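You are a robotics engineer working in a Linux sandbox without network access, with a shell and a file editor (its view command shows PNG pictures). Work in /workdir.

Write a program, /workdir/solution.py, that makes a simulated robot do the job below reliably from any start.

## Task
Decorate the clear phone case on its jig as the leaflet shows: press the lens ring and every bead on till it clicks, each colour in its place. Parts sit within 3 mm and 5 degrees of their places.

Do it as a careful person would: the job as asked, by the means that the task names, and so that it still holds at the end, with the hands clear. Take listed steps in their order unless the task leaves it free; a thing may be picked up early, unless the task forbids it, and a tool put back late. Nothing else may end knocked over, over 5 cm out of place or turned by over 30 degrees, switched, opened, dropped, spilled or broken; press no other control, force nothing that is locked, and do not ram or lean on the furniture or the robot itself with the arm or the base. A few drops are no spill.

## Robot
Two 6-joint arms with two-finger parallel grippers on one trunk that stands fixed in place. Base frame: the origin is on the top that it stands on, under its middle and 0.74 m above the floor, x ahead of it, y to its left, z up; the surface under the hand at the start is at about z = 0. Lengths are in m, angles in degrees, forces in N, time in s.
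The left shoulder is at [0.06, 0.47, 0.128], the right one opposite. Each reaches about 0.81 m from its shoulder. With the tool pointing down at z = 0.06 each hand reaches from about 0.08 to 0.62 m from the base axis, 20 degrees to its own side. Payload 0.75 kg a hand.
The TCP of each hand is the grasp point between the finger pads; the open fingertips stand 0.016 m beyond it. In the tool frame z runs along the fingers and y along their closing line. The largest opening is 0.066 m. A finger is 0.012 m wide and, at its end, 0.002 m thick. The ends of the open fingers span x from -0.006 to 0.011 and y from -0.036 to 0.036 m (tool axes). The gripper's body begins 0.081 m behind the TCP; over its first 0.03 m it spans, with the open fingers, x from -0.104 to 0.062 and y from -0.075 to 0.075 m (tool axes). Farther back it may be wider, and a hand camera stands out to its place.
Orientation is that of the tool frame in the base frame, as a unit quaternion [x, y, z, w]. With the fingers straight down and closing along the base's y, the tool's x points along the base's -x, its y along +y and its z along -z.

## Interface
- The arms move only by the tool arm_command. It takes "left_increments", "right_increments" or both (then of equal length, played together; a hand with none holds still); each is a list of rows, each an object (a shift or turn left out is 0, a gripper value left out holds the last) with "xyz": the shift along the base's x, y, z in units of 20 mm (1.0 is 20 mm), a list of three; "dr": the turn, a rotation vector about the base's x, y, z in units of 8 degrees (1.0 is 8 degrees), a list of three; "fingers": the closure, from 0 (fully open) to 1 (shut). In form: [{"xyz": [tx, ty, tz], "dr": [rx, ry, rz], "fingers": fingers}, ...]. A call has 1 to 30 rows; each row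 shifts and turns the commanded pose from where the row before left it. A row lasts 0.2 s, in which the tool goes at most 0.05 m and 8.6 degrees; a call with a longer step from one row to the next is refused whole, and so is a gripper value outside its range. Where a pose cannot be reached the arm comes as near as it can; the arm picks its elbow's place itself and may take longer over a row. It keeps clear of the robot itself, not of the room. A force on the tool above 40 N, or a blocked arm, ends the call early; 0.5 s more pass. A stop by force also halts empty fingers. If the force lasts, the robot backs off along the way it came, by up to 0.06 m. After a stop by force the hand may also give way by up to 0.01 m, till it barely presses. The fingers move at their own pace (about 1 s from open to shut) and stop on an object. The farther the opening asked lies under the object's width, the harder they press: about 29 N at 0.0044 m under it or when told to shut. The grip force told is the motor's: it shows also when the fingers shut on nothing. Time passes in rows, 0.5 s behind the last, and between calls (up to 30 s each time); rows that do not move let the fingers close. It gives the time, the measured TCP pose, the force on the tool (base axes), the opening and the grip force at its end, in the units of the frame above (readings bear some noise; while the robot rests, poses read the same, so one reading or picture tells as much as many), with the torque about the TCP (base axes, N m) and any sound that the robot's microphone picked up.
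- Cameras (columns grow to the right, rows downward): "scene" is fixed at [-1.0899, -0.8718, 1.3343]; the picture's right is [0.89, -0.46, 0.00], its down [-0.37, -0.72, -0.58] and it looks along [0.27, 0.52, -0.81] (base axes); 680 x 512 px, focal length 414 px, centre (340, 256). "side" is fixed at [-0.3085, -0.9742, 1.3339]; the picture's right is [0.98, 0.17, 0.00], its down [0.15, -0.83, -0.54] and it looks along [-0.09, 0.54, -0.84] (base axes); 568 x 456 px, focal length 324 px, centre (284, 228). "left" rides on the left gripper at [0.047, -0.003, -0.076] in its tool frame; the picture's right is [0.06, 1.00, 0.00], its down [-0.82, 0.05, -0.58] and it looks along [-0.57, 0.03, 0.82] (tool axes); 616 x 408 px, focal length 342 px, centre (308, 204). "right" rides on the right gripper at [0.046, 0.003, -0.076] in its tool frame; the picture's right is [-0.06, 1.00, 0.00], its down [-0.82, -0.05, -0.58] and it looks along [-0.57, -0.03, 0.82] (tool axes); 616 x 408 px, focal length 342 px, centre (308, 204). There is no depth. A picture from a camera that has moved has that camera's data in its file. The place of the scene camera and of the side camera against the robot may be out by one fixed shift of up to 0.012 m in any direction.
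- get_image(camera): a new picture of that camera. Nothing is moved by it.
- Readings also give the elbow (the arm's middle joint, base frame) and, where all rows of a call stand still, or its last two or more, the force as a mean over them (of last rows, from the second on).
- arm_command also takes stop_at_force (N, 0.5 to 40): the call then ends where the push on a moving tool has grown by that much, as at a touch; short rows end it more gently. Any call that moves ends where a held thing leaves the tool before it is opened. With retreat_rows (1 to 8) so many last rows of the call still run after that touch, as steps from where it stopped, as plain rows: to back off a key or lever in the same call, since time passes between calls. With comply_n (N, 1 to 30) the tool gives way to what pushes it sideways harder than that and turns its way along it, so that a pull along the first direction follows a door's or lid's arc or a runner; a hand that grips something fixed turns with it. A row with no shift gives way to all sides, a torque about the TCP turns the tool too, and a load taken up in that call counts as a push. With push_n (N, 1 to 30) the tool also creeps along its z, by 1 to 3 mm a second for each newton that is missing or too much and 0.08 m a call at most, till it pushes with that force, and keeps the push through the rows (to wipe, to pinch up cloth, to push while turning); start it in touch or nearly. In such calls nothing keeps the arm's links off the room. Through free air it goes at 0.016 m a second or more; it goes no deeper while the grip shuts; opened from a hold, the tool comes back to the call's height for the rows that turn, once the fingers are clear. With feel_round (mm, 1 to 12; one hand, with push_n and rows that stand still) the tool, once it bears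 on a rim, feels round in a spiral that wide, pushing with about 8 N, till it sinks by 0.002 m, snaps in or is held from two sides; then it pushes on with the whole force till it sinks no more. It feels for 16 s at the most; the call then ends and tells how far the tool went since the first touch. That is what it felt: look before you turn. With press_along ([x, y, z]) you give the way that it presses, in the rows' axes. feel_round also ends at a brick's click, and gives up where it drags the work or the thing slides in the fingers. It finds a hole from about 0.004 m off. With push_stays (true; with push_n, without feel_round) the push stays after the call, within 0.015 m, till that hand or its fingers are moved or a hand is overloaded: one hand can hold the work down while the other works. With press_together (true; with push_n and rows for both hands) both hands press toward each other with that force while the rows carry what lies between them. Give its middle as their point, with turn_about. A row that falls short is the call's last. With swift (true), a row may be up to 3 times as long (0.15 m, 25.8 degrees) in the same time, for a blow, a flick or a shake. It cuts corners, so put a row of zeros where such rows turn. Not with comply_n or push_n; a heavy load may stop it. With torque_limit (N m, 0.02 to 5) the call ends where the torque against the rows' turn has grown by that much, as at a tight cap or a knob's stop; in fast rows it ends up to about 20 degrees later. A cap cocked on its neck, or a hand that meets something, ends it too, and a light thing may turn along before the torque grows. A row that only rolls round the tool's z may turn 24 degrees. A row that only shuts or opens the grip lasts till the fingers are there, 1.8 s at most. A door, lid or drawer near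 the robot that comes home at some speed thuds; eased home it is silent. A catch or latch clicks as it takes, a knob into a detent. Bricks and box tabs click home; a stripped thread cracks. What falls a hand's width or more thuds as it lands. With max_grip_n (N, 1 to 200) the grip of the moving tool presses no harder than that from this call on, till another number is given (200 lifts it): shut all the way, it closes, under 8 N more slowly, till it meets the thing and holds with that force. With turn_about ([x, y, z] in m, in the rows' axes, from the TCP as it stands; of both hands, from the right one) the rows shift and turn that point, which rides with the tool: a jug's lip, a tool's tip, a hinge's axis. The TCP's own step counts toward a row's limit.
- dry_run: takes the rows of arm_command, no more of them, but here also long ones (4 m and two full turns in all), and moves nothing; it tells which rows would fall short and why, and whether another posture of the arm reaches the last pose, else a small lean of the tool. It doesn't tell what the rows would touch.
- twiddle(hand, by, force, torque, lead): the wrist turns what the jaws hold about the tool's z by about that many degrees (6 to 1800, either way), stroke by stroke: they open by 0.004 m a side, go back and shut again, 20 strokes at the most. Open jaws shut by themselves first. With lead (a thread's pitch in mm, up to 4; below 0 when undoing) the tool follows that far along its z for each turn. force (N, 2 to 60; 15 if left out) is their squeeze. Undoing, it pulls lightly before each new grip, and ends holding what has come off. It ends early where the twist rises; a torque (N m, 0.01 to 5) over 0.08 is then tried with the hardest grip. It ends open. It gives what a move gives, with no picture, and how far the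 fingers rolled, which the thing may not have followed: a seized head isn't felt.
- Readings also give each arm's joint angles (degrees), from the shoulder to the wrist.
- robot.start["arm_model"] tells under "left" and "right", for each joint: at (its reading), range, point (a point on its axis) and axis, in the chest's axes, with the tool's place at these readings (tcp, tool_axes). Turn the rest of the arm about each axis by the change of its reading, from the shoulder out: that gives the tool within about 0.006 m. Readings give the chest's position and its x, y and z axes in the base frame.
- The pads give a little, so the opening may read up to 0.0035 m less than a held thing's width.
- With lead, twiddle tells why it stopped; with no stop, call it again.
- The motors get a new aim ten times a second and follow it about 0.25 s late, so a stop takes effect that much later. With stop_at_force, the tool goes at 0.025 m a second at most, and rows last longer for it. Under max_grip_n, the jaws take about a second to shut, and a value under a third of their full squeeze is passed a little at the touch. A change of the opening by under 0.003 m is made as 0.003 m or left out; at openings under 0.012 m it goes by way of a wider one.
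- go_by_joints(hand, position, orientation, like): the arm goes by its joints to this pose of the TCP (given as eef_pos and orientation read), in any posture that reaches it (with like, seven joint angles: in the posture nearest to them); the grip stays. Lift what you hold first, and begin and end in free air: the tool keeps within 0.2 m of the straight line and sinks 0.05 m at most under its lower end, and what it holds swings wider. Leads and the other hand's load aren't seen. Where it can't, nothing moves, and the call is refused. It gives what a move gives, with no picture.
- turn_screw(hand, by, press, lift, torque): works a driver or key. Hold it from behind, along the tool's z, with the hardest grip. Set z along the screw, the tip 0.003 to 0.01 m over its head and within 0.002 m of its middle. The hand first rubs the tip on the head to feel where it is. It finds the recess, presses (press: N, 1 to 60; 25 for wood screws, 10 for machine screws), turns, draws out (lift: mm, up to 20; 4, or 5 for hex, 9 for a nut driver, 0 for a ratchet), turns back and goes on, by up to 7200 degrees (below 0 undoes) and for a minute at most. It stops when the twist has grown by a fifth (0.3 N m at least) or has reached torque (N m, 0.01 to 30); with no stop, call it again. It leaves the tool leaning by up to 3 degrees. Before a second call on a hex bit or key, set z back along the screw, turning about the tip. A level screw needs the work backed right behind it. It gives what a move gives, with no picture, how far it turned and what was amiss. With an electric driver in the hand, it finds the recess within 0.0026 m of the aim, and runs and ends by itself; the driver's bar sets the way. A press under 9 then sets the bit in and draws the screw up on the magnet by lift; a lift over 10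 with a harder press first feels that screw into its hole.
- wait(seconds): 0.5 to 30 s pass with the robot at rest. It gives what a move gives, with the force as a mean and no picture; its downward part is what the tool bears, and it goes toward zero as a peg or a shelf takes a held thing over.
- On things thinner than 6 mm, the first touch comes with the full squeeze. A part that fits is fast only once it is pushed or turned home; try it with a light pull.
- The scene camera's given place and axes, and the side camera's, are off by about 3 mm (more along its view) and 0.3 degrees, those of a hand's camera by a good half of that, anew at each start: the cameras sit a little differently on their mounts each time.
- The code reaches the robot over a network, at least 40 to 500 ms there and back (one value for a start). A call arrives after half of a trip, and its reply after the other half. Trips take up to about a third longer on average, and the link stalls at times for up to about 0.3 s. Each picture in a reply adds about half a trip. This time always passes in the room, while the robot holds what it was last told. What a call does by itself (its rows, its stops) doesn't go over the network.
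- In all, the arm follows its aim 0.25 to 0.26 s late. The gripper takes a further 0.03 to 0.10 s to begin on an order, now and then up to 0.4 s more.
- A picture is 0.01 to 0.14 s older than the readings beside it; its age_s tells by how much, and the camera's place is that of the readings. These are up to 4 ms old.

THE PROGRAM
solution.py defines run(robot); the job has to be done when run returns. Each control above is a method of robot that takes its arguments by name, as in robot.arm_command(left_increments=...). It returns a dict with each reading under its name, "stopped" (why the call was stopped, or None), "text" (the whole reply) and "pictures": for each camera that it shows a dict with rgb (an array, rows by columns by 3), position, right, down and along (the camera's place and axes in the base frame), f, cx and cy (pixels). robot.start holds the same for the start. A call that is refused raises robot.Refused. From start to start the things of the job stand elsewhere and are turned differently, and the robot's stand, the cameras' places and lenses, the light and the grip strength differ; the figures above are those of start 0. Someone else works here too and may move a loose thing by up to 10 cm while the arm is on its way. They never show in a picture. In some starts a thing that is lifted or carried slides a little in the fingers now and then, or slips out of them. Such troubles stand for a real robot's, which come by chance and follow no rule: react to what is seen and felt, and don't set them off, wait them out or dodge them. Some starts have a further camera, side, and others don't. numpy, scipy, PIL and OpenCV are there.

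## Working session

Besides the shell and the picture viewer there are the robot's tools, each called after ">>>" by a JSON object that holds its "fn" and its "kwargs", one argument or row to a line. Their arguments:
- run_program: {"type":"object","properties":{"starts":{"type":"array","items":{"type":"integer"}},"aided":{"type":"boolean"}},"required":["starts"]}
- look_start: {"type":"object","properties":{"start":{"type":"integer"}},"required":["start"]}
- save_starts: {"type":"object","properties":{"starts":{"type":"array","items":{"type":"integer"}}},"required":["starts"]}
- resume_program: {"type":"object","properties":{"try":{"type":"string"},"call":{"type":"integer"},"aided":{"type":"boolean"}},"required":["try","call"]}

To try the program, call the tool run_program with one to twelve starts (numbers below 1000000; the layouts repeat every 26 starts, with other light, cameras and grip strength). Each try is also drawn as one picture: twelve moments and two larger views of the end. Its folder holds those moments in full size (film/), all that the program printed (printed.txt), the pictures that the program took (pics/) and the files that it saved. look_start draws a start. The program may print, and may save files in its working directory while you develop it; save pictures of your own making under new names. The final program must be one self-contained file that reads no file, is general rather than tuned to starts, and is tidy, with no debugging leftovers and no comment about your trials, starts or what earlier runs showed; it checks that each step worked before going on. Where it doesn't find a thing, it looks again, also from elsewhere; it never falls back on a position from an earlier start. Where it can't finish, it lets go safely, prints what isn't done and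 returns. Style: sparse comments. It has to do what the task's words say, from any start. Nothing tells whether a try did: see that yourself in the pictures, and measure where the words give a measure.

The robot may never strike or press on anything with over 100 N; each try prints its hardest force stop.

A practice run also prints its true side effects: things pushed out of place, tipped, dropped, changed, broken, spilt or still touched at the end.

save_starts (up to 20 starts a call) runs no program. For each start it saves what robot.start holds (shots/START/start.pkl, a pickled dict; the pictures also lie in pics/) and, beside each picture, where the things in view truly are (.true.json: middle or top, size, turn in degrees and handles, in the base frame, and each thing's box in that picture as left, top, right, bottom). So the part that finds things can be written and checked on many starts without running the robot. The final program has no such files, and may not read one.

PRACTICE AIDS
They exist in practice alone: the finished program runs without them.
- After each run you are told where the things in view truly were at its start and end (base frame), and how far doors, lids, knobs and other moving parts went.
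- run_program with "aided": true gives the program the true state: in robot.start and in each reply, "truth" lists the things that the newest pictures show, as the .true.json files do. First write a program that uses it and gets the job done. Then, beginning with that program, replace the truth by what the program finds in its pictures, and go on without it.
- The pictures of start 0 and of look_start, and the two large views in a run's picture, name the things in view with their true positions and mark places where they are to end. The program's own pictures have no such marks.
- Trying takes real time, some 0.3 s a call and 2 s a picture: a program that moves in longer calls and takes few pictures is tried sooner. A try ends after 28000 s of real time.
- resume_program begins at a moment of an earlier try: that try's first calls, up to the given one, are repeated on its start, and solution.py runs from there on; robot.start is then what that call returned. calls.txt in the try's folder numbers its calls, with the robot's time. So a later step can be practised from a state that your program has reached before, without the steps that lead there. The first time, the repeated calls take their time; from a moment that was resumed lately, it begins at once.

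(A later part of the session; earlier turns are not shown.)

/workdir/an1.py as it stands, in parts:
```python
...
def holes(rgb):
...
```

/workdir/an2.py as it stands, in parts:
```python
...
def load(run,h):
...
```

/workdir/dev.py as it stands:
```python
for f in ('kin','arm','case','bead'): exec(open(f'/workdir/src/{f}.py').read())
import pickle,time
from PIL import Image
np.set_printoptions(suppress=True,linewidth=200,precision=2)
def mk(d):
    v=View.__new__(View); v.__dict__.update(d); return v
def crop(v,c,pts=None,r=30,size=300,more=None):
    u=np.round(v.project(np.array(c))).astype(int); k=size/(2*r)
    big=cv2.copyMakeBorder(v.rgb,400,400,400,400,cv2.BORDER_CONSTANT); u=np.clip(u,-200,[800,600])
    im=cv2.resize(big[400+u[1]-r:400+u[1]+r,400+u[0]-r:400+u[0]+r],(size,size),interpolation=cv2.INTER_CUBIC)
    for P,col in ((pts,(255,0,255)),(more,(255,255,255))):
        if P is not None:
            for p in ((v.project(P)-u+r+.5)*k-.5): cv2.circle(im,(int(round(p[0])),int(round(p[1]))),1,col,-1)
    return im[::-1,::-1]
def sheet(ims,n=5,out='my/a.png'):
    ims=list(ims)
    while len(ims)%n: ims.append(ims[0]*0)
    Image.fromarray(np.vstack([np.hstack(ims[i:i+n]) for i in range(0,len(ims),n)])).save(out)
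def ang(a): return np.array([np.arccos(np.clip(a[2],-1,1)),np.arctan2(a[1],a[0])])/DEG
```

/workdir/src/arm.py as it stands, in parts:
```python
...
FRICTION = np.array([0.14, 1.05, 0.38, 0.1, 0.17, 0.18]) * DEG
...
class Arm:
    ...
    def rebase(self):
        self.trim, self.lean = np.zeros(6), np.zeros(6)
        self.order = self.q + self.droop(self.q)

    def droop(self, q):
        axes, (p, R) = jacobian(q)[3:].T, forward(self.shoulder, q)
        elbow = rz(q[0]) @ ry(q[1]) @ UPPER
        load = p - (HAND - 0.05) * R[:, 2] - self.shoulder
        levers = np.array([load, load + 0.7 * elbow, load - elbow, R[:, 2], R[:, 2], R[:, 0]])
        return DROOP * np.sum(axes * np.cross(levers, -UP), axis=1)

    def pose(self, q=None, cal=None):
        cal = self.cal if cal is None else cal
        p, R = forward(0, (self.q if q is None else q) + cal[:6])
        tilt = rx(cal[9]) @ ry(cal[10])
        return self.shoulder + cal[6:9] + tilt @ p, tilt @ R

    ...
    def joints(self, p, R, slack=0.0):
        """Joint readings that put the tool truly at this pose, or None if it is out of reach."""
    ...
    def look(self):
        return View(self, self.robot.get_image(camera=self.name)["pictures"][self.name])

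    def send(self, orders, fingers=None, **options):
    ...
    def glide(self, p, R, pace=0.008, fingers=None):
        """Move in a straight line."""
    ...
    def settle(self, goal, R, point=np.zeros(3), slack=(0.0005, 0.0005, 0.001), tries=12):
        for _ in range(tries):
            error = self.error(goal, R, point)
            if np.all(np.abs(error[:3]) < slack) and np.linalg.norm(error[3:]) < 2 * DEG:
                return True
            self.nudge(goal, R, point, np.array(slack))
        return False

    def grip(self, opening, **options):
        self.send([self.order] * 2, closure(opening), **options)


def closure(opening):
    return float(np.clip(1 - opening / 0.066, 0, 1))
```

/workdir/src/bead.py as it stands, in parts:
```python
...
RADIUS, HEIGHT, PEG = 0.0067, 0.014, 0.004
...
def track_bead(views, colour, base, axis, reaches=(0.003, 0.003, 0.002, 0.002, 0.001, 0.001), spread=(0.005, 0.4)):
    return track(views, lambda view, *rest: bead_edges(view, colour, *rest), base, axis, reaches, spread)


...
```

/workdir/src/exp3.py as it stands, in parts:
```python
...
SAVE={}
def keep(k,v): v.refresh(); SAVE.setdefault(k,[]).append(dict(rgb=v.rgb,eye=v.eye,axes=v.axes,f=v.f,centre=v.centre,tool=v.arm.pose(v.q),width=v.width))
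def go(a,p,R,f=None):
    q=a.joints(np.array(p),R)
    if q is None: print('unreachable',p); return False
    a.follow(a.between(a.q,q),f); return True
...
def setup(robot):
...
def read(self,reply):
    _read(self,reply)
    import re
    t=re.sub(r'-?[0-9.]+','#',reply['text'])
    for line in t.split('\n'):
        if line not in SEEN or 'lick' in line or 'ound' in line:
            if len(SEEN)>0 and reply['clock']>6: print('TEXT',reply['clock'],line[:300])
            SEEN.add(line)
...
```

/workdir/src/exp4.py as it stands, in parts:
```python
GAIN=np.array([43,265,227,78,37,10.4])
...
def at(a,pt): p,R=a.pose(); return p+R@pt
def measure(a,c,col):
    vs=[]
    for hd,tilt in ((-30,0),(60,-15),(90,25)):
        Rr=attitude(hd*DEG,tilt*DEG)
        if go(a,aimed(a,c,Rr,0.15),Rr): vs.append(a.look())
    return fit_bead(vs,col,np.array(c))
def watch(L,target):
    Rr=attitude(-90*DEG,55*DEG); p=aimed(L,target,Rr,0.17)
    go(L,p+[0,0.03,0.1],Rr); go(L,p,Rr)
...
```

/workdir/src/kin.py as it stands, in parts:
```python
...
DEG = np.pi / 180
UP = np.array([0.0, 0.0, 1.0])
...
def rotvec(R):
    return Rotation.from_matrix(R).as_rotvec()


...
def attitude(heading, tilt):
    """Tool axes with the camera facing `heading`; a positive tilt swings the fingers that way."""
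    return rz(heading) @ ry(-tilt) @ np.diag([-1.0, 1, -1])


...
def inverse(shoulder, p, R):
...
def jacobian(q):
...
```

```bash
cd /workdir && cat runs/007_start0/printed.txt | head -30; cat > z5.py <<'E'
from dev import *
L=pickle.load(open('runs/007_start0/log.pkl','rb'))
sh=np.array([0.06,-0.47,0.128])
Q=[];C=[];F=[]
for l in L[2:]:
    r=l['r']; q=inverse(sh,np.array(r['right_eef_pos']),Rotation.from_quat(r['right_orientation']).as_matrix()); Q.append(q); C.append(inverse(sh,l['cp'],l['cR']))
    F.append(jacobian(q).T@np.r_[r['right_wrist_force'],r['right_ft_torque']])
Q=np.array(Q)/DEG;C=np.array(C)/DEG;F=np.array(F)
G=np.array([43,265,227,78,37,10.4])
for i in range(0,70): print(i,(C[i]-C[0])[:2],Q[i]-Q[0],F[i]/G/DEG, (F[i]/G/DEG+(C[i]-Q[i])-(C[0]-Q[0])))
E
python z5.py
```

```text
0 +0.04: 0 0 6 0 10 0 7 0 11 0 0 1 0 0 13 0 16 0 0 0 9 6
0 -0.04: 0 0 0 0 0 0 0 -7 -5 0 0 -7 0 -7 0 -1 0 -12 -5 -4 -5 0
1 +0.08: 0 0 0 0 9 8 36 0 0 0 8 32 1 12 5 1 10 21 22 1 9 2 0 11 10 4 19 23 14 0 6 1 13 0 0 3 7 9 5 1
1 -0.08: 1 -1 1 0 0 1 0 -1 0 1 0 0 0 5 0 -1 0 0 0 1 -1 -4 0 0 0 0 0 5 0 -14 0 0 0 -35 -1 -1 -10 0 -17 -2
2 +0.08: 0 -9 4 0 7 14 16 24 0 0 -1 0 10 0 1 0 9 7 0 8 0 16 12 0 8 14 4 20 9 0
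2 -0.08: 0 0 6 7 0 -24 -5 -15 -2 2 -5 0 -4 0 -1 -9 -20 -26 -8 -10 0 -1 -20 -4 0 -21 -2 -7 -10 -5
3 +0.08: -11 0 0 15 0 -3 2 15 2 0 13 0 0 -1 81 -19 0 12 4 0 15 0
3 -0.08: 0 0 0 0 -3 -16 0 0 0 -19 0 -1 0 0 -59 -12 0 -1 0 0 -12 -5
4 +0.08: 0 0 0 0 0 0 65 -8 0 0 -2 0 0 0 51 9 0 0 0 0 0 34
4 -0.08: 0 0 -26 -13 0 0 0 -8 -34 0 -1 -1 0 -37 0 -1 0 -43 -6 0 0 0
0 [0. 0.] [0. 0. 0. 0. 0. 0.] [ 0.22 -0.19 -0.17  0.07 -0.08  0.29] [ 0.22 -0.19 -0.17  0.07 -0.08  0.29]
1 [0.04 0.  ] [0. 0. 0. 0. 0. 0.] [-0.52 -0.22 -0.23 -0.02 -0.27  0.34] [-0.48 -0.22 -0.23 -0.02 -0.27  0.34]
2 [0.08 0.  ] [0. 0. 0. 0. 0. 0.] [-0.24 -0.37 -0.31  0.01 -0.21  0.17] [-0.16 -0.37 -0.31  0.01 -0.21  0.17]
3 [0.12 0.  ] [ 0.09 -0.07  0.09 -0.09 -0.13  0.07] [-0.37 -0.28 -0.26 -0.   -0.17  0.32] [-0.34 -0.22 -0.34  0.08 -0.04  0.26]
4 [0.16 0.  ] [ 0.09 -0.06  0.1  -0.09 -0.15  0.07] [-0.45 -0.23 -0.25 -0.05 -0.27  0.13] [-0.38 -0.17 -0.35  0.04 -0.12  0.06]
5 [0.2 0. ] [ 0.17  0.03  0.13 -0.03 -0.17  0.03] [-0.88 -0.14  0.01 -0.11  0.55  0.08] [-0.85 -0.18 -0.12 -0.08  0.72  0.05]
6 [0.24 0.  ] [ 0.17  0.04  0.14 -0.03 -0.19  0.03] [-0.34 -0.09  0.04 -0.04  0.56  0.06] [-0.27 -0.13 -0.1  -0.    0.75  0.03]
7 [0.28 0.  ] [ 0.23  0.04  0.16 -0.01 -0.2  -0.18] [-0.49 -0.22 -0.06 -0.06  0.44  0.06] [-0.44 -0.26 -0.22 -0.06  0.64  0.25]
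8 [0.32 0.  ] [ 0.23  0.04  0.16 -0.01 -0.2  -0.18] [-0.42 -0.2  -0.06 -0.01  0.38  0.32] [-0.33 -0.24 -0.22 -0.    0.58  0.51]
9 [0.36 0.  ] [ 0.38  0.13  0.05 -0.13 -0.02  0.07] [-0.38 -0.26 -0.23 -0.03 -0.18  0.18] [-0.41 -0.39 -0.29  0.1  -0.16  0.11]
10 [0.4 0. ] [ 0.38  0.13  0.05 -0.13 -0.02  0.07] [-0.11 -0.18 -0.22  0.01 -0.3   0.12] [-0.09 -0.31 -0.27  0.14 -0.29  0.04]
11 [ 0.44 -0.  ] [ 0.38  0.13  0.05 -0.13 -0.02  0.07] [-0.12 -0.27 -0.26  0.02 -0.24 -0.03] [-0.06 -0.39 -0.31  0.15 -0.22 -0.1 ]
12 [0.48 0.  ] [ 0.38  0.11  0.07 -0.1  -0.03 -0.09] [-0.31 -0.26 -0.23 -0.1  -0.23 -0.17] [-0.21 -0.38 -0.31  0.   -0.2  -0.08]
13 [0.52 0.  ] [ 0.38  0.11  0.07 -0.1  -0.03 -0.09] [-0.09 -0.3  -0.3  -0.01 -0.45  0.14] [ 0.04 -0.41 -0.38  0.09 -0.41  0.23]
14 [0.56 0.  ] [ 0.38  0.11  0.07 -0.1  -0.03 -0.09] [ 0.12 -0.24 -0.23 -0.   -0.25 -0.06] [ 0.3  -0.36 -0.3   0.1  -0.22  0.04]
15 [0.6 0. ] [ 0.53  0.1   0.08 -0.12 -0.03 -0.1 ] [-0.46 -0.22 -0.31 -0.11 -0.63 -0.19] [-0.38 -0.32 -0.38  0.01 -0.6  -0.09]
16 [0.64 0.  ] [ 0.53  0.1   0.08 -0.12 -0.03 -0.1 ] [-0.53 -0.28 -0.35 -0.12 -0.67 -0.19] [-0.41 -0.38 -0.43 -0.   -0.64 -0.09]
17 [0.68 0.  ] [ 0.7   0.12  0.14 -0.17 -0.1  -0.01] [-0.   -0.07  0.1  -0.03  0.62 -0.32] [-0.02 -0.19 -0.04  0.13  0.73 -0.32]
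18 [0.72 0.  ] [ 0.7   0.12  0.14 -0.17 -0.1  -0.01] [-0.03 -0.15  0.06 -0.03  0.64 -0.17] [-0.01 -0.27 -0.08  0.14  0.75 -0.17]
19 [0.76 0.  ] [ 0.7   0.12  0.14 -0.17 -0.1  -0.01] [-0.48 -0.16  0.04 -0.1   0.66 -0.03] [-0.42 -0.28 -0.09  0.06  0.77 -0.02]
20 [0.8 0. ] [ 0.7   0.12  0.14 -0.17 -0.1  -0.01] [-0.12 -0.11  0.04 -0.02  0.48 -0.09] [-0.02 -0.23 -0.1   0.14  0.58 -0.08]
21 [0.84 0.  ] [ 0.8   0.14  0.11 -0.2  -0.09  0.11] [-0.36 -0.02  0.21 -0.05  0.9   0.05] [-0.33 -0.17  0.11  0.16  1.   -0.06]
22 [ 0.88 -0.  ] [ 0.8   0.19  0.01 -0.02  0.    0.03] [ 0.26 -0.14  0.16  0.08  1.01  0.08] [ 0.33 -0.32  0.15  0.1   1.01  0.05]
23 [0.84 0.  ] [ 0.8   0.19  0.01 -0.02  0.    0.03] [-0.79 -0.15  0.1  -0.15  0.77 -0.04] [-0.75 -0.34  0.09 -0.13  0.77 -0.07]
24 [0.8 0. ] [ 0.8   0.19  0.01 -0.02  0.    0.03] [-0.17 -0.26 -0.19 -0.03 -0.15 -0.07] [-0.17 -0.45 -0.21 -0.01 -0.16 -0.11]
25 [0.76 0.  ] [ 0.8   0.19  0.01 -0.02  0.    0.03] [-0.03 -0.17 -0.05  0.    0.21 -0.15] [-0.07 -0.36 -0.07  0.02  0.21 -0.18]
26 [0.72 0.  ] [ 0.8   0.19  0.01 -0.02  0.    0.03] [ 0.06 -0.12 -0.07  0.02  0.05  0.01] [-0.02 -0.31 -0.08  0.03  0.05 -0.02]
27 [0.68 0.  ] [ 0.8   0.2   0.04 -0.02 -0.03  0.03] [ 0.15 -0.    0.25  0.02  1.01 -0.11] [ 0.03 -0.2   0.22  0.04  1.04 -0.14]
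28 [0.64 0.  ] [ 0.8   0.2   0.04 -0.02 -0.03  0.03] [ 0.62 -0.07  0.23  0.12  1.11 -0.04] [ 0.46 -0.27  0.19  0.13  1.14 -0.07]
29 [0.6 0. ] [ 0.8   0.2   0.04 -0.02 -0.03  0.03] [ 0.91 -0.1   0.13  0.17  0.76  0.09] [ 0.7  -0.29  0.1   0.19  0.79  0.05]
30 [0.56 0.  ] [ 0.76  0.24  0.01 -0.09  0.01 -0.13] [-0.01 -0.02  0.25 -0.    1.01  0.12] [-0.21 -0.25  0.24  0.09  1.    0.25]
31 [0.52 0.  ] [ 0.7   0.21  0.07 -0.07 -0.03 -0.2 ] [ 0.09 -0.16 -0.18 -0.03 -0.3  -0.15] [-0.09 -0.37 -0.25  0.04 -0.27  0.05]
32 [0.48 0.  ] [ 0.7   0.21  0.07 -0.07 -0.03 -0.2 ] [ 0.25 -0.03  0.22  0.04  0.99  0.06] [ 0.03 -0.24  0.15  0.11  1.02  0.27]
33 [ 0.44 -0.  ] [ 0.7   0.21  0.07 -0.07 -0.03 -0.2 ] [ 0.24 -0.05  0.16  0.02  0.84 -0.1 ] [-0.02 -0.26  0.09  0.09  0.87  0.1 ]
34 [0.4 0. ] [ 0.62  0.21  0.09 -0.05 -0.03 -0.24] [-0.1  -0.12  0.08 -0.07  0.58 -0.16] [-0.32 -0.33 -0.01 -0.01  0.61  0.08]
35 [0.36 0.  ] [ 0.62  0.21  0.09 -0.05 -0.03 -0.24] [-0.28 -0.02  0.22 -0.07  1.    0.08] [-0.54 -0.22  0.13 -0.02  1.03  0.31]
36 [0.32 0.  ] [ 0.54  0.24  0.05 -0.02 -0.02 -0.33] [ 0.82 -0.12 -0.04  0.13  0.25  0.11] [ 0.6  -0.35 -0.08  0.15  0.26  0.44]
37 [0.28 0.  ] [ 0.54  0.24  0.05 -0.02 -0.02 -0.33] [ 0.62 -0.07 -0.06  0.09 -0.    0.08] [ 0.36 -0.31 -0.11  0.12  0.01  0.4 ]
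38 [0.24 0.  ] [ 0.54  0.24  0.05 -0.06 -0.04 -0.11] [ 0.6  -0.1   0.03  0.12  0.31  0.01] [ 0.3  -0.34 -0.02  0.18  0.34  0.12]
39 [0.2 0. ] [ 0.54  0.24  0.05 -0.06 -0.04 -0.11] [-0.17 -0.16 -0.02 -0.03  0.23  0.01] [-0.51 -0.39 -0.07  0.03  0.27  0.11]
40 [0.16 0.  ] [ 0.42  0.2   0.06 -0.04 -0.01 -0.08] [ 0.1  -0.13  0.05  0.05  0.43  0.11] [-0.15 -0.33 -0.02  0.09  0.44  0.19]
41 [0.12 0.  ] [ 0.36  0.21  0.05 -0.02 -0.   -0.15] [ 0.55 -0.03  0.09  0.13  0.39  0.11] [ 0.31 -0.23  0.04  0.15  0.39  0.26]
42 [0.08 0.  ] [ 0.31  0.23  0.04 -0.03 -0.02 -0.09] [-0.04 -0.09  0.01  0.    0.23  0.15] [-0.27 -0.32 -0.03  0.03  0.25  0.24]
43 [0.04 0.  ] [ 0.25  0.24  0.02 -0.   -0.02 -0.16] [ 0.05 -0.08 -0.    0.01  0.11  0.  ] [-0.16 -0.32 -0.03  0.02  0.13  0.16]
44 [0. 0.] [ 0.25  0.24  0.02 -0.   -0.02 -0.16] [ 0.45 -0.04  0.1   0.1   0.42  0.17] [ 0.2  -0.28  0.07  0.11  0.43  0.33]
45 [0.   0.08] [ 0.25  0.24  0.02 -0.   -0.02 -0.16] [ 0.61 -0.07 -0.02  0.12  0.04  0.1 ] [ 0.35 -0.23 -0.04  0.12  0.05  0.26]
46 [0.   0.16] [ 0.18  0.21  0.07  0.01 -0.01 -0.19] [ 0.98 -0.22 -0.11  0.16  0.18 -0.14] [ 0.8  -0.27 -0.18  0.15  0.19  0.05]
47 [0.   0.24] [ 0.2   0.17  0.15 -0.05 -0.17 -0.2 ] [ 0.71 -0.26 -0.27  0.14 -0.32  0.07] [ 0.51 -0.19 -0.42  0.19 -0.15  0.27]
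48 [0.   0.32] [ 0.2   0.17  0.15 -0.05 -0.17 -0.2 ] [ 0.53 -0.2  -0.2   0.09 -0.13  0.06] [ 0.33 -0.05 -0.35  0.14  0.04  0.26]
49 [0.  0.4] [ 0.19  0.26  0.17 -0.05 -0.28 -0.21] [-0.04 -0.18 -0.25 -0.04 -0.45 -0.15] [-0.22 -0.05 -0.42  0.01 -0.16  0.06]
50 [0.   0.48] [ 0.18  0.33  0.21 -0.04 -0.39 -0.22] [ 0.31 -0.32 -0.34  0.05 -0.5  -0.07] [ 0.12 -0.17 -0.55  0.09 -0.11  0.15]
51 [0.   0.56] [ 0.19  0.67  0.2  -0.03 -0.2  -0.16] [ 0.03 -0.12  0.14  0.01  0.78  0.09] [-0.16 -0.23 -0.06  0.04  0.97  0.25]
52 [0.   0.64] [ 0.19  0.67  0.2  -0.03 -0.2  -0.16] [ 0.29 -0.2  -0.13  0.05 -0.02  0.04] [ 0.1  -0.23 -0.33  0.08  0.17  0.2 ]
53 [0.   0.72] [ 0.19  0.69  0.17 -0.03 -0.19 -0.15] [ 0.32 -0.18 -0.16  0.03 -0.03 -0.15] [ 0.12 -0.15 -0.33  0.06  0.16  0.  ]
54 [0.  0.8] [ 0.19  0.67  0.2  -0.03 -0.2  -0.16] [ 0.26 -0.27 -0.27  0.06 -0.29  0.14] [ 0.07 -0.14 -0.47  0.09 -0.09  0.3 ]
55 [0.   0.88] [ 0.16  0.63  0.42  0.03 -0.54 -0.22] [ 0.06 -0.21 -0.25  0.01 -0.33 -0.08] [-0.1   0.04 -0.68 -0.02  0.21  0.14]
56 [0.   0.96] [ 0.14  0.99  0.33  0.06 -0.3  -0.25] [ 0.16 -0.04  0.25  0.03  1.03  0.01] [ 0.02 -0.07 -0.09 -0.03  1.33  0.26]
57 [0.   1.04] [ 0.14  1.    0.35  0.06 -0.32 -0.25] [ 0.13 -0.03  0.21  0.04  0.82  0.07] [-0.01  0.01 -0.14 -0.03  1.14  0.32]
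58 [0.   1.12] [ 0.16  1.13  0.31 -0.01 -0.25 -0.15] [ 0.56 -0.07  0.14  0.11  0.76  0.06] [ 0.4  -0.08 -0.17  0.12  1.01  0.21]
59 [0.  1.2] [ 0.17  1.15  0.37 -0.01 -0.32 -0.13] [-0.11 -0.08  0.03 -0.03  0.46  0.14] [-0.28 -0.02 -0.33 -0.02  0.78  0.27]
60 [0.   1.28] [ 0.17  1.18  0.34 -0.01 -0.32 -0.14] [-0.08 -0.21 -0.29 -0.01 -0.52 -0.07] [-0.24 -0.1  -0.63  0.   -0.2   0.07]
61 [0.   1.36] [ 0.2   1.27  0.38 -0.02 -0.46 -0.1 ] [ 0.07 -0.24 -0.15  0.02  0.18  0.07] [-0.13 -0.15 -0.53  0.04  0.64  0.17]
62 [0.   1.44] [ 0.18  1.41  0.46 -0.   -0.44 -0.13] [0.21 0.   0.27 0.07 1.05 0.24] [ 0.03  0.03 -0.19  0.07  1.48  0.37]
63 [0.   1.52] [ 0.19  1.63  0.44 -0.03 -0.21 -0.21] [-0.05  0.11  0.5  -0.01  1.74  0.01] [-0.24  0.01  0.06  0.02  1.95  0.21]
64 [0.  1.6] [ 0.17  1.69  0.33  0.03 -0.05 -0.2 ] [0.   0.12 0.45 0.02 1.58 0.13] [-0.17  0.02  0.12 -0.01  1.64  0.33]
65 [0.   1.68] [ 0.17  1.72  0.46  0.03 -0.2  -0.19] [-0.34  0.05  0.33 -0.07  1.37 -0.02] [-0.51  0.01 -0.13 -0.1   1.57  0.18]
66 [0.   1.76] [ 0.17  1.73  0.48  0.03 -0.24 -0.19] [-0.14 -0.15  0.14 -0.02  1.15  0.07] [-0.31 -0.11 -0.34 -0.05  1.39  0.26]
67 [0.   1.84] [ 0.16  1.74  0.47  0.03 -0.23 -0.21] [ 0.34 -0.08  0.16  0.05  1.04 -0.06] [ 0.17  0.03 -0.3   0.02  1.27  0.14]
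68 [0.   1.92] [ 0.2   1.85  0.52 -0.03 -0.51 -0.19] [ 0.2  -0.14  0.02 -0.01  0.42 -0.23] [-0.   -0.07 -0.5   0.02  0.92 -0.04]
69 [0. 2.] [ 0.19  2.04  0.35 -0.03 -0.26 -0.16] [-0.13 -0.05  0.17 -0.08  0.87 -0.2 ] [-0.31 -0.1  -0.17 -0.05  1.13 -0.04]
```

```bash
cd /workdir && python - <<'E'
s=open('src/exp4.py').read()
s=s[:s.index('def watch')]
open('src/exp4a.py','w').write(s)
E
cat > src/exp5.py <<'E'
import time
def jac(a,point):
    J=jacobian(a.q+a.cal[:6]); J[:3]+=np.cross(J[3:].T,a.pose()[1]@point).T; return J
def stir(a,hole,Rr,tip,rad,mu,per=5,n=28,depth=0.006):
    J=jac(a,tip); z0=(at(a,tip)-hole)[2]; orders=[]
    q0=a.joints(hole+[0,0,z0]-Rr@tip,Rr); q1=a.joints(hole-[0,0,depth]-Rr@tip,Rr)
    a.lean=np.clip((q1-q0)/(0.3*DEG),-1,1)*[0,1,1,0,0,0]
    for k in range(1,n+1):
        t=k/n; z=z0*max(0,1-k/3)-depth*t
        d=np.array([np.cos(2*np.pi*k/per),np.sin(2*np.pi*k/per),0])*(k<n)
        q=a.joints(hole+[0,0,z]+rad*d-Rr@tip,Rr)
        orders.append(q+a.droop(q)+a.trim+FRICTION*a.lean+J[:3].T@(d*mu*t)/GAIN)
    a.send(orders+orders[-1:])
def run(robot):
  try:
    L,R,case=setup(robot); pt=np.array([0.0035,0,0.016])
    b,a,s=measure(R,(0.402,-0.13,0.015),'yellow')
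    Rr=attitude(np.arctan2(a[1],a[0]),-45*DEG); goal=b+0.0048*a-0.0018*UP
    go(R,goal+[0,0,0.04]-Rr@pt,Rr,closure(0.024)); R.glide(goal+[0,0,.003]-Rr@pt,Rr); R.settle(goal,Rr,pt,(.0005,.0005,.0005))
    R.grip(0); R.grip(0); p,Rt=R.pose()
    bt,at_=Rt.T@(b-p),Rt.T@a
    R.glide(p+[0,0,0.08],Rr)
    def inhand():
        v=R.look(); keep('hand',v); p,Rt=R.pose(); b2,a2,s=track_bead([v],'yellow',p+Rt@bt,Rt@at_,spread=(.001,.1)); print('  hand',Rt.T@(b2-p)*1000,Rt.T@a2,round(s,2))
        return Rt.T@(b2-PEG*a2-p)
    tip=inhand(); hole=case.holes[8]; Rr=attitude(20*DEG,45*DEG)
    go(R,hole+[0,0,0.04]-Rr@tip,Rr)
    def ready(off=(0,0)):
        R.glide(hole+[0,0,0.012]-Rr@tip,Rr); g=hole+np.r_[off,3]/1000; R.glide(g-Rr@tip,Rr); R.settle(g,Rr,tip,(.0006,.0006,.001),6); return (at(R,tip)-hole)*1000
    for rad,mu in ((0.0015,0),(0.003,0),(0.0015,1.5),(0.0015,3)):
        out=[]
        for k in range(7):
            e0=ready(); t=time.time(); stir(R,hole,Rr,tip,rad,mu); print(rad,mu,e0,(at(R,tip)-hole)*1000,round(time.time()-t,1))
        R.glide(hole+[0,0,0.02]-Rr@tip,Rr); inhand()
    for off in ((0,0),(1.5,0),(0,1.5),(-1.5,0),(0,-1.5),(2,2)):
        e0=ready(off); t=time.time()
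        r=robot.arm_command(right_increments=[{}]*2,push_n=10,feel_round=4,press_along=[0,0,-1]); R.read(r)
        print('feel',e0,(at(R,tip)-hole)*1000,rotvec(R.pose()[1]@Rr.T)/DEG,round(time.time()-t,1),[l for l in r['text'].split('\n') if not l.startswith(('left','right_','chest'))])
        R.rebase(); R.glide(at(R,tip)+[0,0,0.03]-Rr@tip,Rr); print('  after',(at(R,tip)-hole)*1000,rotvec(R.pose()[1]@Rr.T)/DEG)
        R.settle(hole+[0,0,.025],Rr,tip,(.001,.001,.002),25); inhand(); print('  trim',R.trim/DEG)
  finally:
    pickle.dump(SAVE,open('log.pkl','wb'))
E
cat src/kin.py src/arm.py src/case.py src/bead.py src/exp3.py src/exp4a.py src/exp5.py > solution.py
```

```text
(no output)
```

>>> {"fn": "run_program", "kwargs": {
  "starts": [1],
  "aided": true
}}

```text
start 1: the program ran to its end; ended at 650 s after 342 calls; force stops 0; side effects: case bead2 is still touched; picture: runs/012_start1/film.png
truly, at the start (base frame, m): lens ring middle [0.433, -0.179, 0.011], turned -117.0 degrees; yellow bead middle [0.402, -0.13, 0.015], turned 44.0 degrees; green bead middle [0.415, -0.264, 0.007], turned 43.0 degrees; green bead middle [0.305, -0.145, 0.019], turned -90.0 degrees; blue bead middle [0.424, -0.06, 0.007], turned -133.0 degrees; green bead middle [0.383, 0.139, 0.015], turned -116.0 degrees; red bead middle [0.392, 0.202, 0.015], turned 78.0 degrees; green bead middle [0.35, 0.253, 0.019], turned -90.0 degrees; yellow bead middle [0.461, 0.133, 0.007], turned 155.0 degrees; red bead middle [0.311, 0.106, 0.007], turned -174.0 degrees; green bead middle [0.349, 0.29, 0.007], turned 11.0 degrees; right bead board middle [0.328, -0.145, 0.007], turned -90.0 degrees; left bead board middle [0.328, 0.205, 0.007], turned -90.0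 degrees; bead phone case middle [0.328, 0.03, 0.029], turned -90.0 degrees; case jig middle [0.328, 0.03, 0.015], turned -90.0 degrees; bead case leaflet middle [0.591, 0.056, 0.133], turned -83.0 degrees
truly, at the end (base frame, m): lens ring middle [0.433, -0.179, 0.011], turned -117.0 degrees; yellow bead middle [0.314, 0.006, 0.074], turned 124.0 degrees; blue bead middle [0.424, -0.06, 0.007], turned -133.0 degrees; green bead middle [0.383, 0.139, 0.015], turned -116.0 degrees; red bead middle [0.392, 0.202, 0.015], turned 78.0 degrees; green bead middle [0.35, 0.253, 0.019], turned -90.0 degrees; yellow bead middle [0.461, 0.133, 0.007], turned 155.0 degrees; red bead middle [0.311, 0.106, 0.007], turned -174.0 degrees; green bead middle [0.349, 0.29, 0.007], turned 11.0 degrees; bead phone case middle [0.328, 0.03, 0.029], turned -90.0 degrees; case jig middle [0.328, 0.03, 0.015], turned -90.0 degrees; right bead board middle [0.328, -0.145, 0.007], turned -90.0 degrees; left bead board middle [0.328, 0.205, 0.007], turned -90.0 degrees; denim shorts middle [0.297, 0.614, 0.033], its own corners (two of the hem, then the upper outer ends) [[0.287, 0.568, 0.001], [0.417, 0.577, 0.001], [0.415, 0.682, 0.006], [0.267, 0.707, 0.002]], the middle of its top edge [0.373, 0.634, 0.001], 18% lying open; bead case leaflet middle [0.591, 0.056, 0.133], turned -83.0 degrees
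 10.4
0.0015 3 [0.52 0.23 2.13] [-0.96  0.21 -1.9 ] 9.2
0.0015 3 [-0.04  0.09  3.25] [-0.82  0.69 -4.29] 11.1
0.0015 3 [-0.28  1.15  3.79] [-0.01  0.91 -4.07] 10.4
  hand [ 7.42  0.06 17.38] [-0.8 -0.  -0.6] 0.48
TEXT 453.1 the right tool went since the first touch: [#, #, #]
feel [0.06 0.19 3.31] [-1.69 -0.93 -3.76] [ 3.62 -1.79  0.53] 32.7 ['clock: 453.1', "right joints allow a turn about the tool's z of: [70.0, -280.0]", 'the right tool went since the first touch: [-0.0043, -0.0068, -0.0042]']
  after [-12.04 -11.28   5.02] [-2.36  1.4  -0.28]
  hand [ 6.57  0.83 16.77] [-0.77 -0.02 -0.64] 0.19
  trim [-0.8  -0.82 -1.89 -0.51 -0.24 -0.93]
feel [ 1.8  -0.16  3.1 ] [ 2.35  8.84 -4.27] [ 3.03 -1.55  0.29] 32.7 ['clock: 491.8', "right joints allow a turn about the tool's z of: [70.0, -270.0]", 'the right tool went since the first touch: [-0.0017, 0.0028, -0.0022]']
  after [ 3.87 -1.09  5.56] [-2.4   1.23  0.05]
  hand [ 5.65  0.7  15.92] [-0.77 -0.01 -0.64] 0.24
  trim [ 0.68 -1.13 -1.06 -0.63  0.52  0.51]
feel [-0.07  0.97  2.48] [ 3.99  0.67 -4.26] [ 3.09 -1.42  0.97] 29.7 ['clock: 528.3', "right joints allow a turn about the tool's z of: [70.0, -270.0]", 'the right tool went since the first touch: [0.0018, -0.0082, 0.0]']
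  after [ 3.54 -8.1   3.15] [-2.09  1.23 -0.93]
  hand [ 5.41  1.49 16.54] [-0.78 -0.01 -0.63] 0.21
  trim [ 0.52 -1.86 -0.8  -0.63 -0.16 -0.45]
feel [-1.27 -0.06  2.24] [-0.62  1.61 -4.03] [ 2.29 -1.25  1.89] 29.4 ['clock: 565.9', "right joints allow a turn about the tool's z of: [70.0, -270.0]", 'the right tool went since the first touch: [-0.001, -0.004, 0.0002]']
  after [-9.52 -0.28  3.88] [-1.76  1.2   0.45]
  hand [ 6.22  1.76 16.88] [-0.79  0.   -0.62] 0.19
  trim [-0.48 -1.65 -1.06 -0.42  0.35 -0.67]
feel [-0.4  -1.54  2.85] [ 2.43 -3.31 -5.2 ] [ 1.07 -1.21 -2.41] 30.5 ['clock: 604.3', "right joints allow a turn about the tool's z of: [70.0, -270.0]", 'the right tool went since the first touch: [0.0008, -0.0043, -0.001]']
  after [-13.06   0.14   4.51] [-1.36  1.4   2.41]
  hand [ 6.72  0.81 17.53] [-0.77  0.03 -0.63] 0.17
  trim [-1.31 -1.06 -1.06 -0.58  1.65  0.62]
feel [2.09 2.2  3.48] [ 0.48 12.45 -4.43] [ 0.97 -0.71  2.63] 30.2 ['clock: 638.0', "right joints allow a turn about the tool's z of: [70.0, -270.0]", 'the right tool went since the first touch: [-0.0038, 0.0046, -0.0002]']
  after [2.94 3.05 6.9 ] [-1.59  0.87 -1.68]
  hand [ 6.17  1.25 17.12] [-0.78  0.02 -0.63] 0.18
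  trim [ 0.31 -1.67 -0.51 -0.32 -0.38 -0.89]
```

```bash
cd /workdir && head -44 runs/012_start1/printed.txt | cut -c1-420
```

```text
TEXT 8.6 right joints allow a turn about the tool's z of: [#, #]
TEXT 32.8 left_mean force: [#, #, #]
TEXT 32.8 right_mean force: [#, #, #]
  hand [ 7.84  0.26 17.83] [-0.79 -0.01 -0.62] 0.55
0.0015 0 [-0.55  0.23  2.14] [-0.07 -0.97 -4.03] 9.1
0.0015 0 [ 0.21 -0.11  2.13] [-1.   -1.07 -3.98] 9.3
0.0015 0 [-0.46  0.49  2.15] [ 0.01 -0.54 -3.99] 9.0
0.0015 0 [ 0.04 -0.78  3.63] [-0.76 -0.84 -4.06] 8.6
0.0015 0 [-0.16 -0.12  3.65] [-0.61 -0.96 -4.02] 9.5
0.0015 0 [-0.39 -0.37  2.08] [ 0.09 -0.04 -4.21] 9.1
0.0015 0 [ 0.15 -0.37  2.87] [0.76 1.22 0.3 ] 8.6
  hand [ 7.43  0.43 17.47] [-0.78 -0.02 -0.63] 0.49
0.003 0 [ 0.53 -0.07  2.67] [ 0.01  0.39 -4.21] 9.5
0.003 0 [0.05 0.32 4.61] [-0.88  0.76 -4.14] 10.4
0.003 0 [0.13 0.73 3.4 ] [-0.57  0.66 -4.53] 9.8
0.003 0 [ 0.02 -0.02  2.69] [ 0.11  0.08 -4.23] 10.1
0.003 0 [ 0.56 -0.4   3.31] [-0.01  0.66 -4.1 ] 11.0
0.003 0 [0.66 0.39 3.36] [ 0.39  0.35 -4.4 ] 10.4
0.003 0 [ 0.57 -0.24  2.1 ] [-0.43  0.69 -4.1 ] 10.6
  hand [ 7.49  0.51 17.57] [-0.79 -0.01 -0.62] 0.5
0.0015 1.5 [0.14 0.02 3.39] [-0.23  0.69 -4.21] 11.2
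0.0015 1.5 [0.08 0.21 2.41] [-1.27 -0.58 -3.72] 9.4
0.0015 1.5 [-0.12 -0.09  3.63] [-0.41  0.45 -4.35] 10.5
0.0015 1.5 [ 0.24 -0.05  2.84] [-0.05  0.52 -4.33] 10.5
0.0015 1.5 [ 0.54 -0.02  2.13] [-0.54  0.74 -4.19] 10.5
0.0015 1.5 [0.44 0.33 3.39] [ 0.21  0.71 -4.39] 11.1
0.0015 1.5 [-0.07  0.14  2.49] [ 0.14  0.68 -4.01] 10.5
  hand [ 7.3   0.1  17.65] [-0.8 -0.  -0.6] 0.51
0.0015 3 [-0.96  1.52  3.72] [-0.82  0.31 -3.84] 10.0
0.0015 3 [ 0.19 -0.48  1.31] [-0.3   0.45 -4.29] 10.0
0.0015 3 [ 0.33 -0.32  2.21] [-0.97  0.37 -4.33] 10.2
0.0015 3 [-0.28  0.02  2.77] [-0.42  0.61 -4.19] 10.4
0.0015 3 [0.52 0.23 2.13] [-0.96  0.21 -1.9 ] 9.2
0.0015 3 [-0.04  0.09  3.25] [-0.82  0.69 -4.29] 11.1
0.0015 3 [-0.28  1.15  3.79] [-0.01  0.91 -4.07] 10.4
  hand [ 7.42  0.06 17.38] [-0.8 -0.  -0.6] 0.48
TEXT 453.1 the right tool went since the first touch: [#, #, #]
feel [0.06 0.19 3.31] [-1.69 -0.93 -3.76] [ 3.62 -1.79  0.53] 32.7 ['clock: 453.1', "right joints allow a turn about the tool's z of: [70.0, -280.0]", 'the right tool went since the first touch: [-0.0043, -0.0068, -0.0042]']
  after [-12.04 -11.28   5.02] [-2.36  1.4  -0.28]
  hand [ 6.57  0.83 16.77] [-0.77 -0.02 -0.64] 0.19
  trim [-0.8  -0.82 -1.89 -0.51 -0.24 -0.93]
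feel [ 1.8  -0.16  3.1 ] [ 2.35  8.84 -4.27] [ 3.03 -1.55  0.29] 32.7 ['clock: 491.8', "right joints allow a turn about the tool's z of: [70.0, -270.0]", 'the right tool went since the first touch: [-0.0017, 0.0028, -0.0022]']
  after [ 3.87 -1.09  5.56] [-2.4   1.23  0.05]
  hand [ 5.65  0.7  15.92] [-0.77 -0.01 -0.64] 0.24
```

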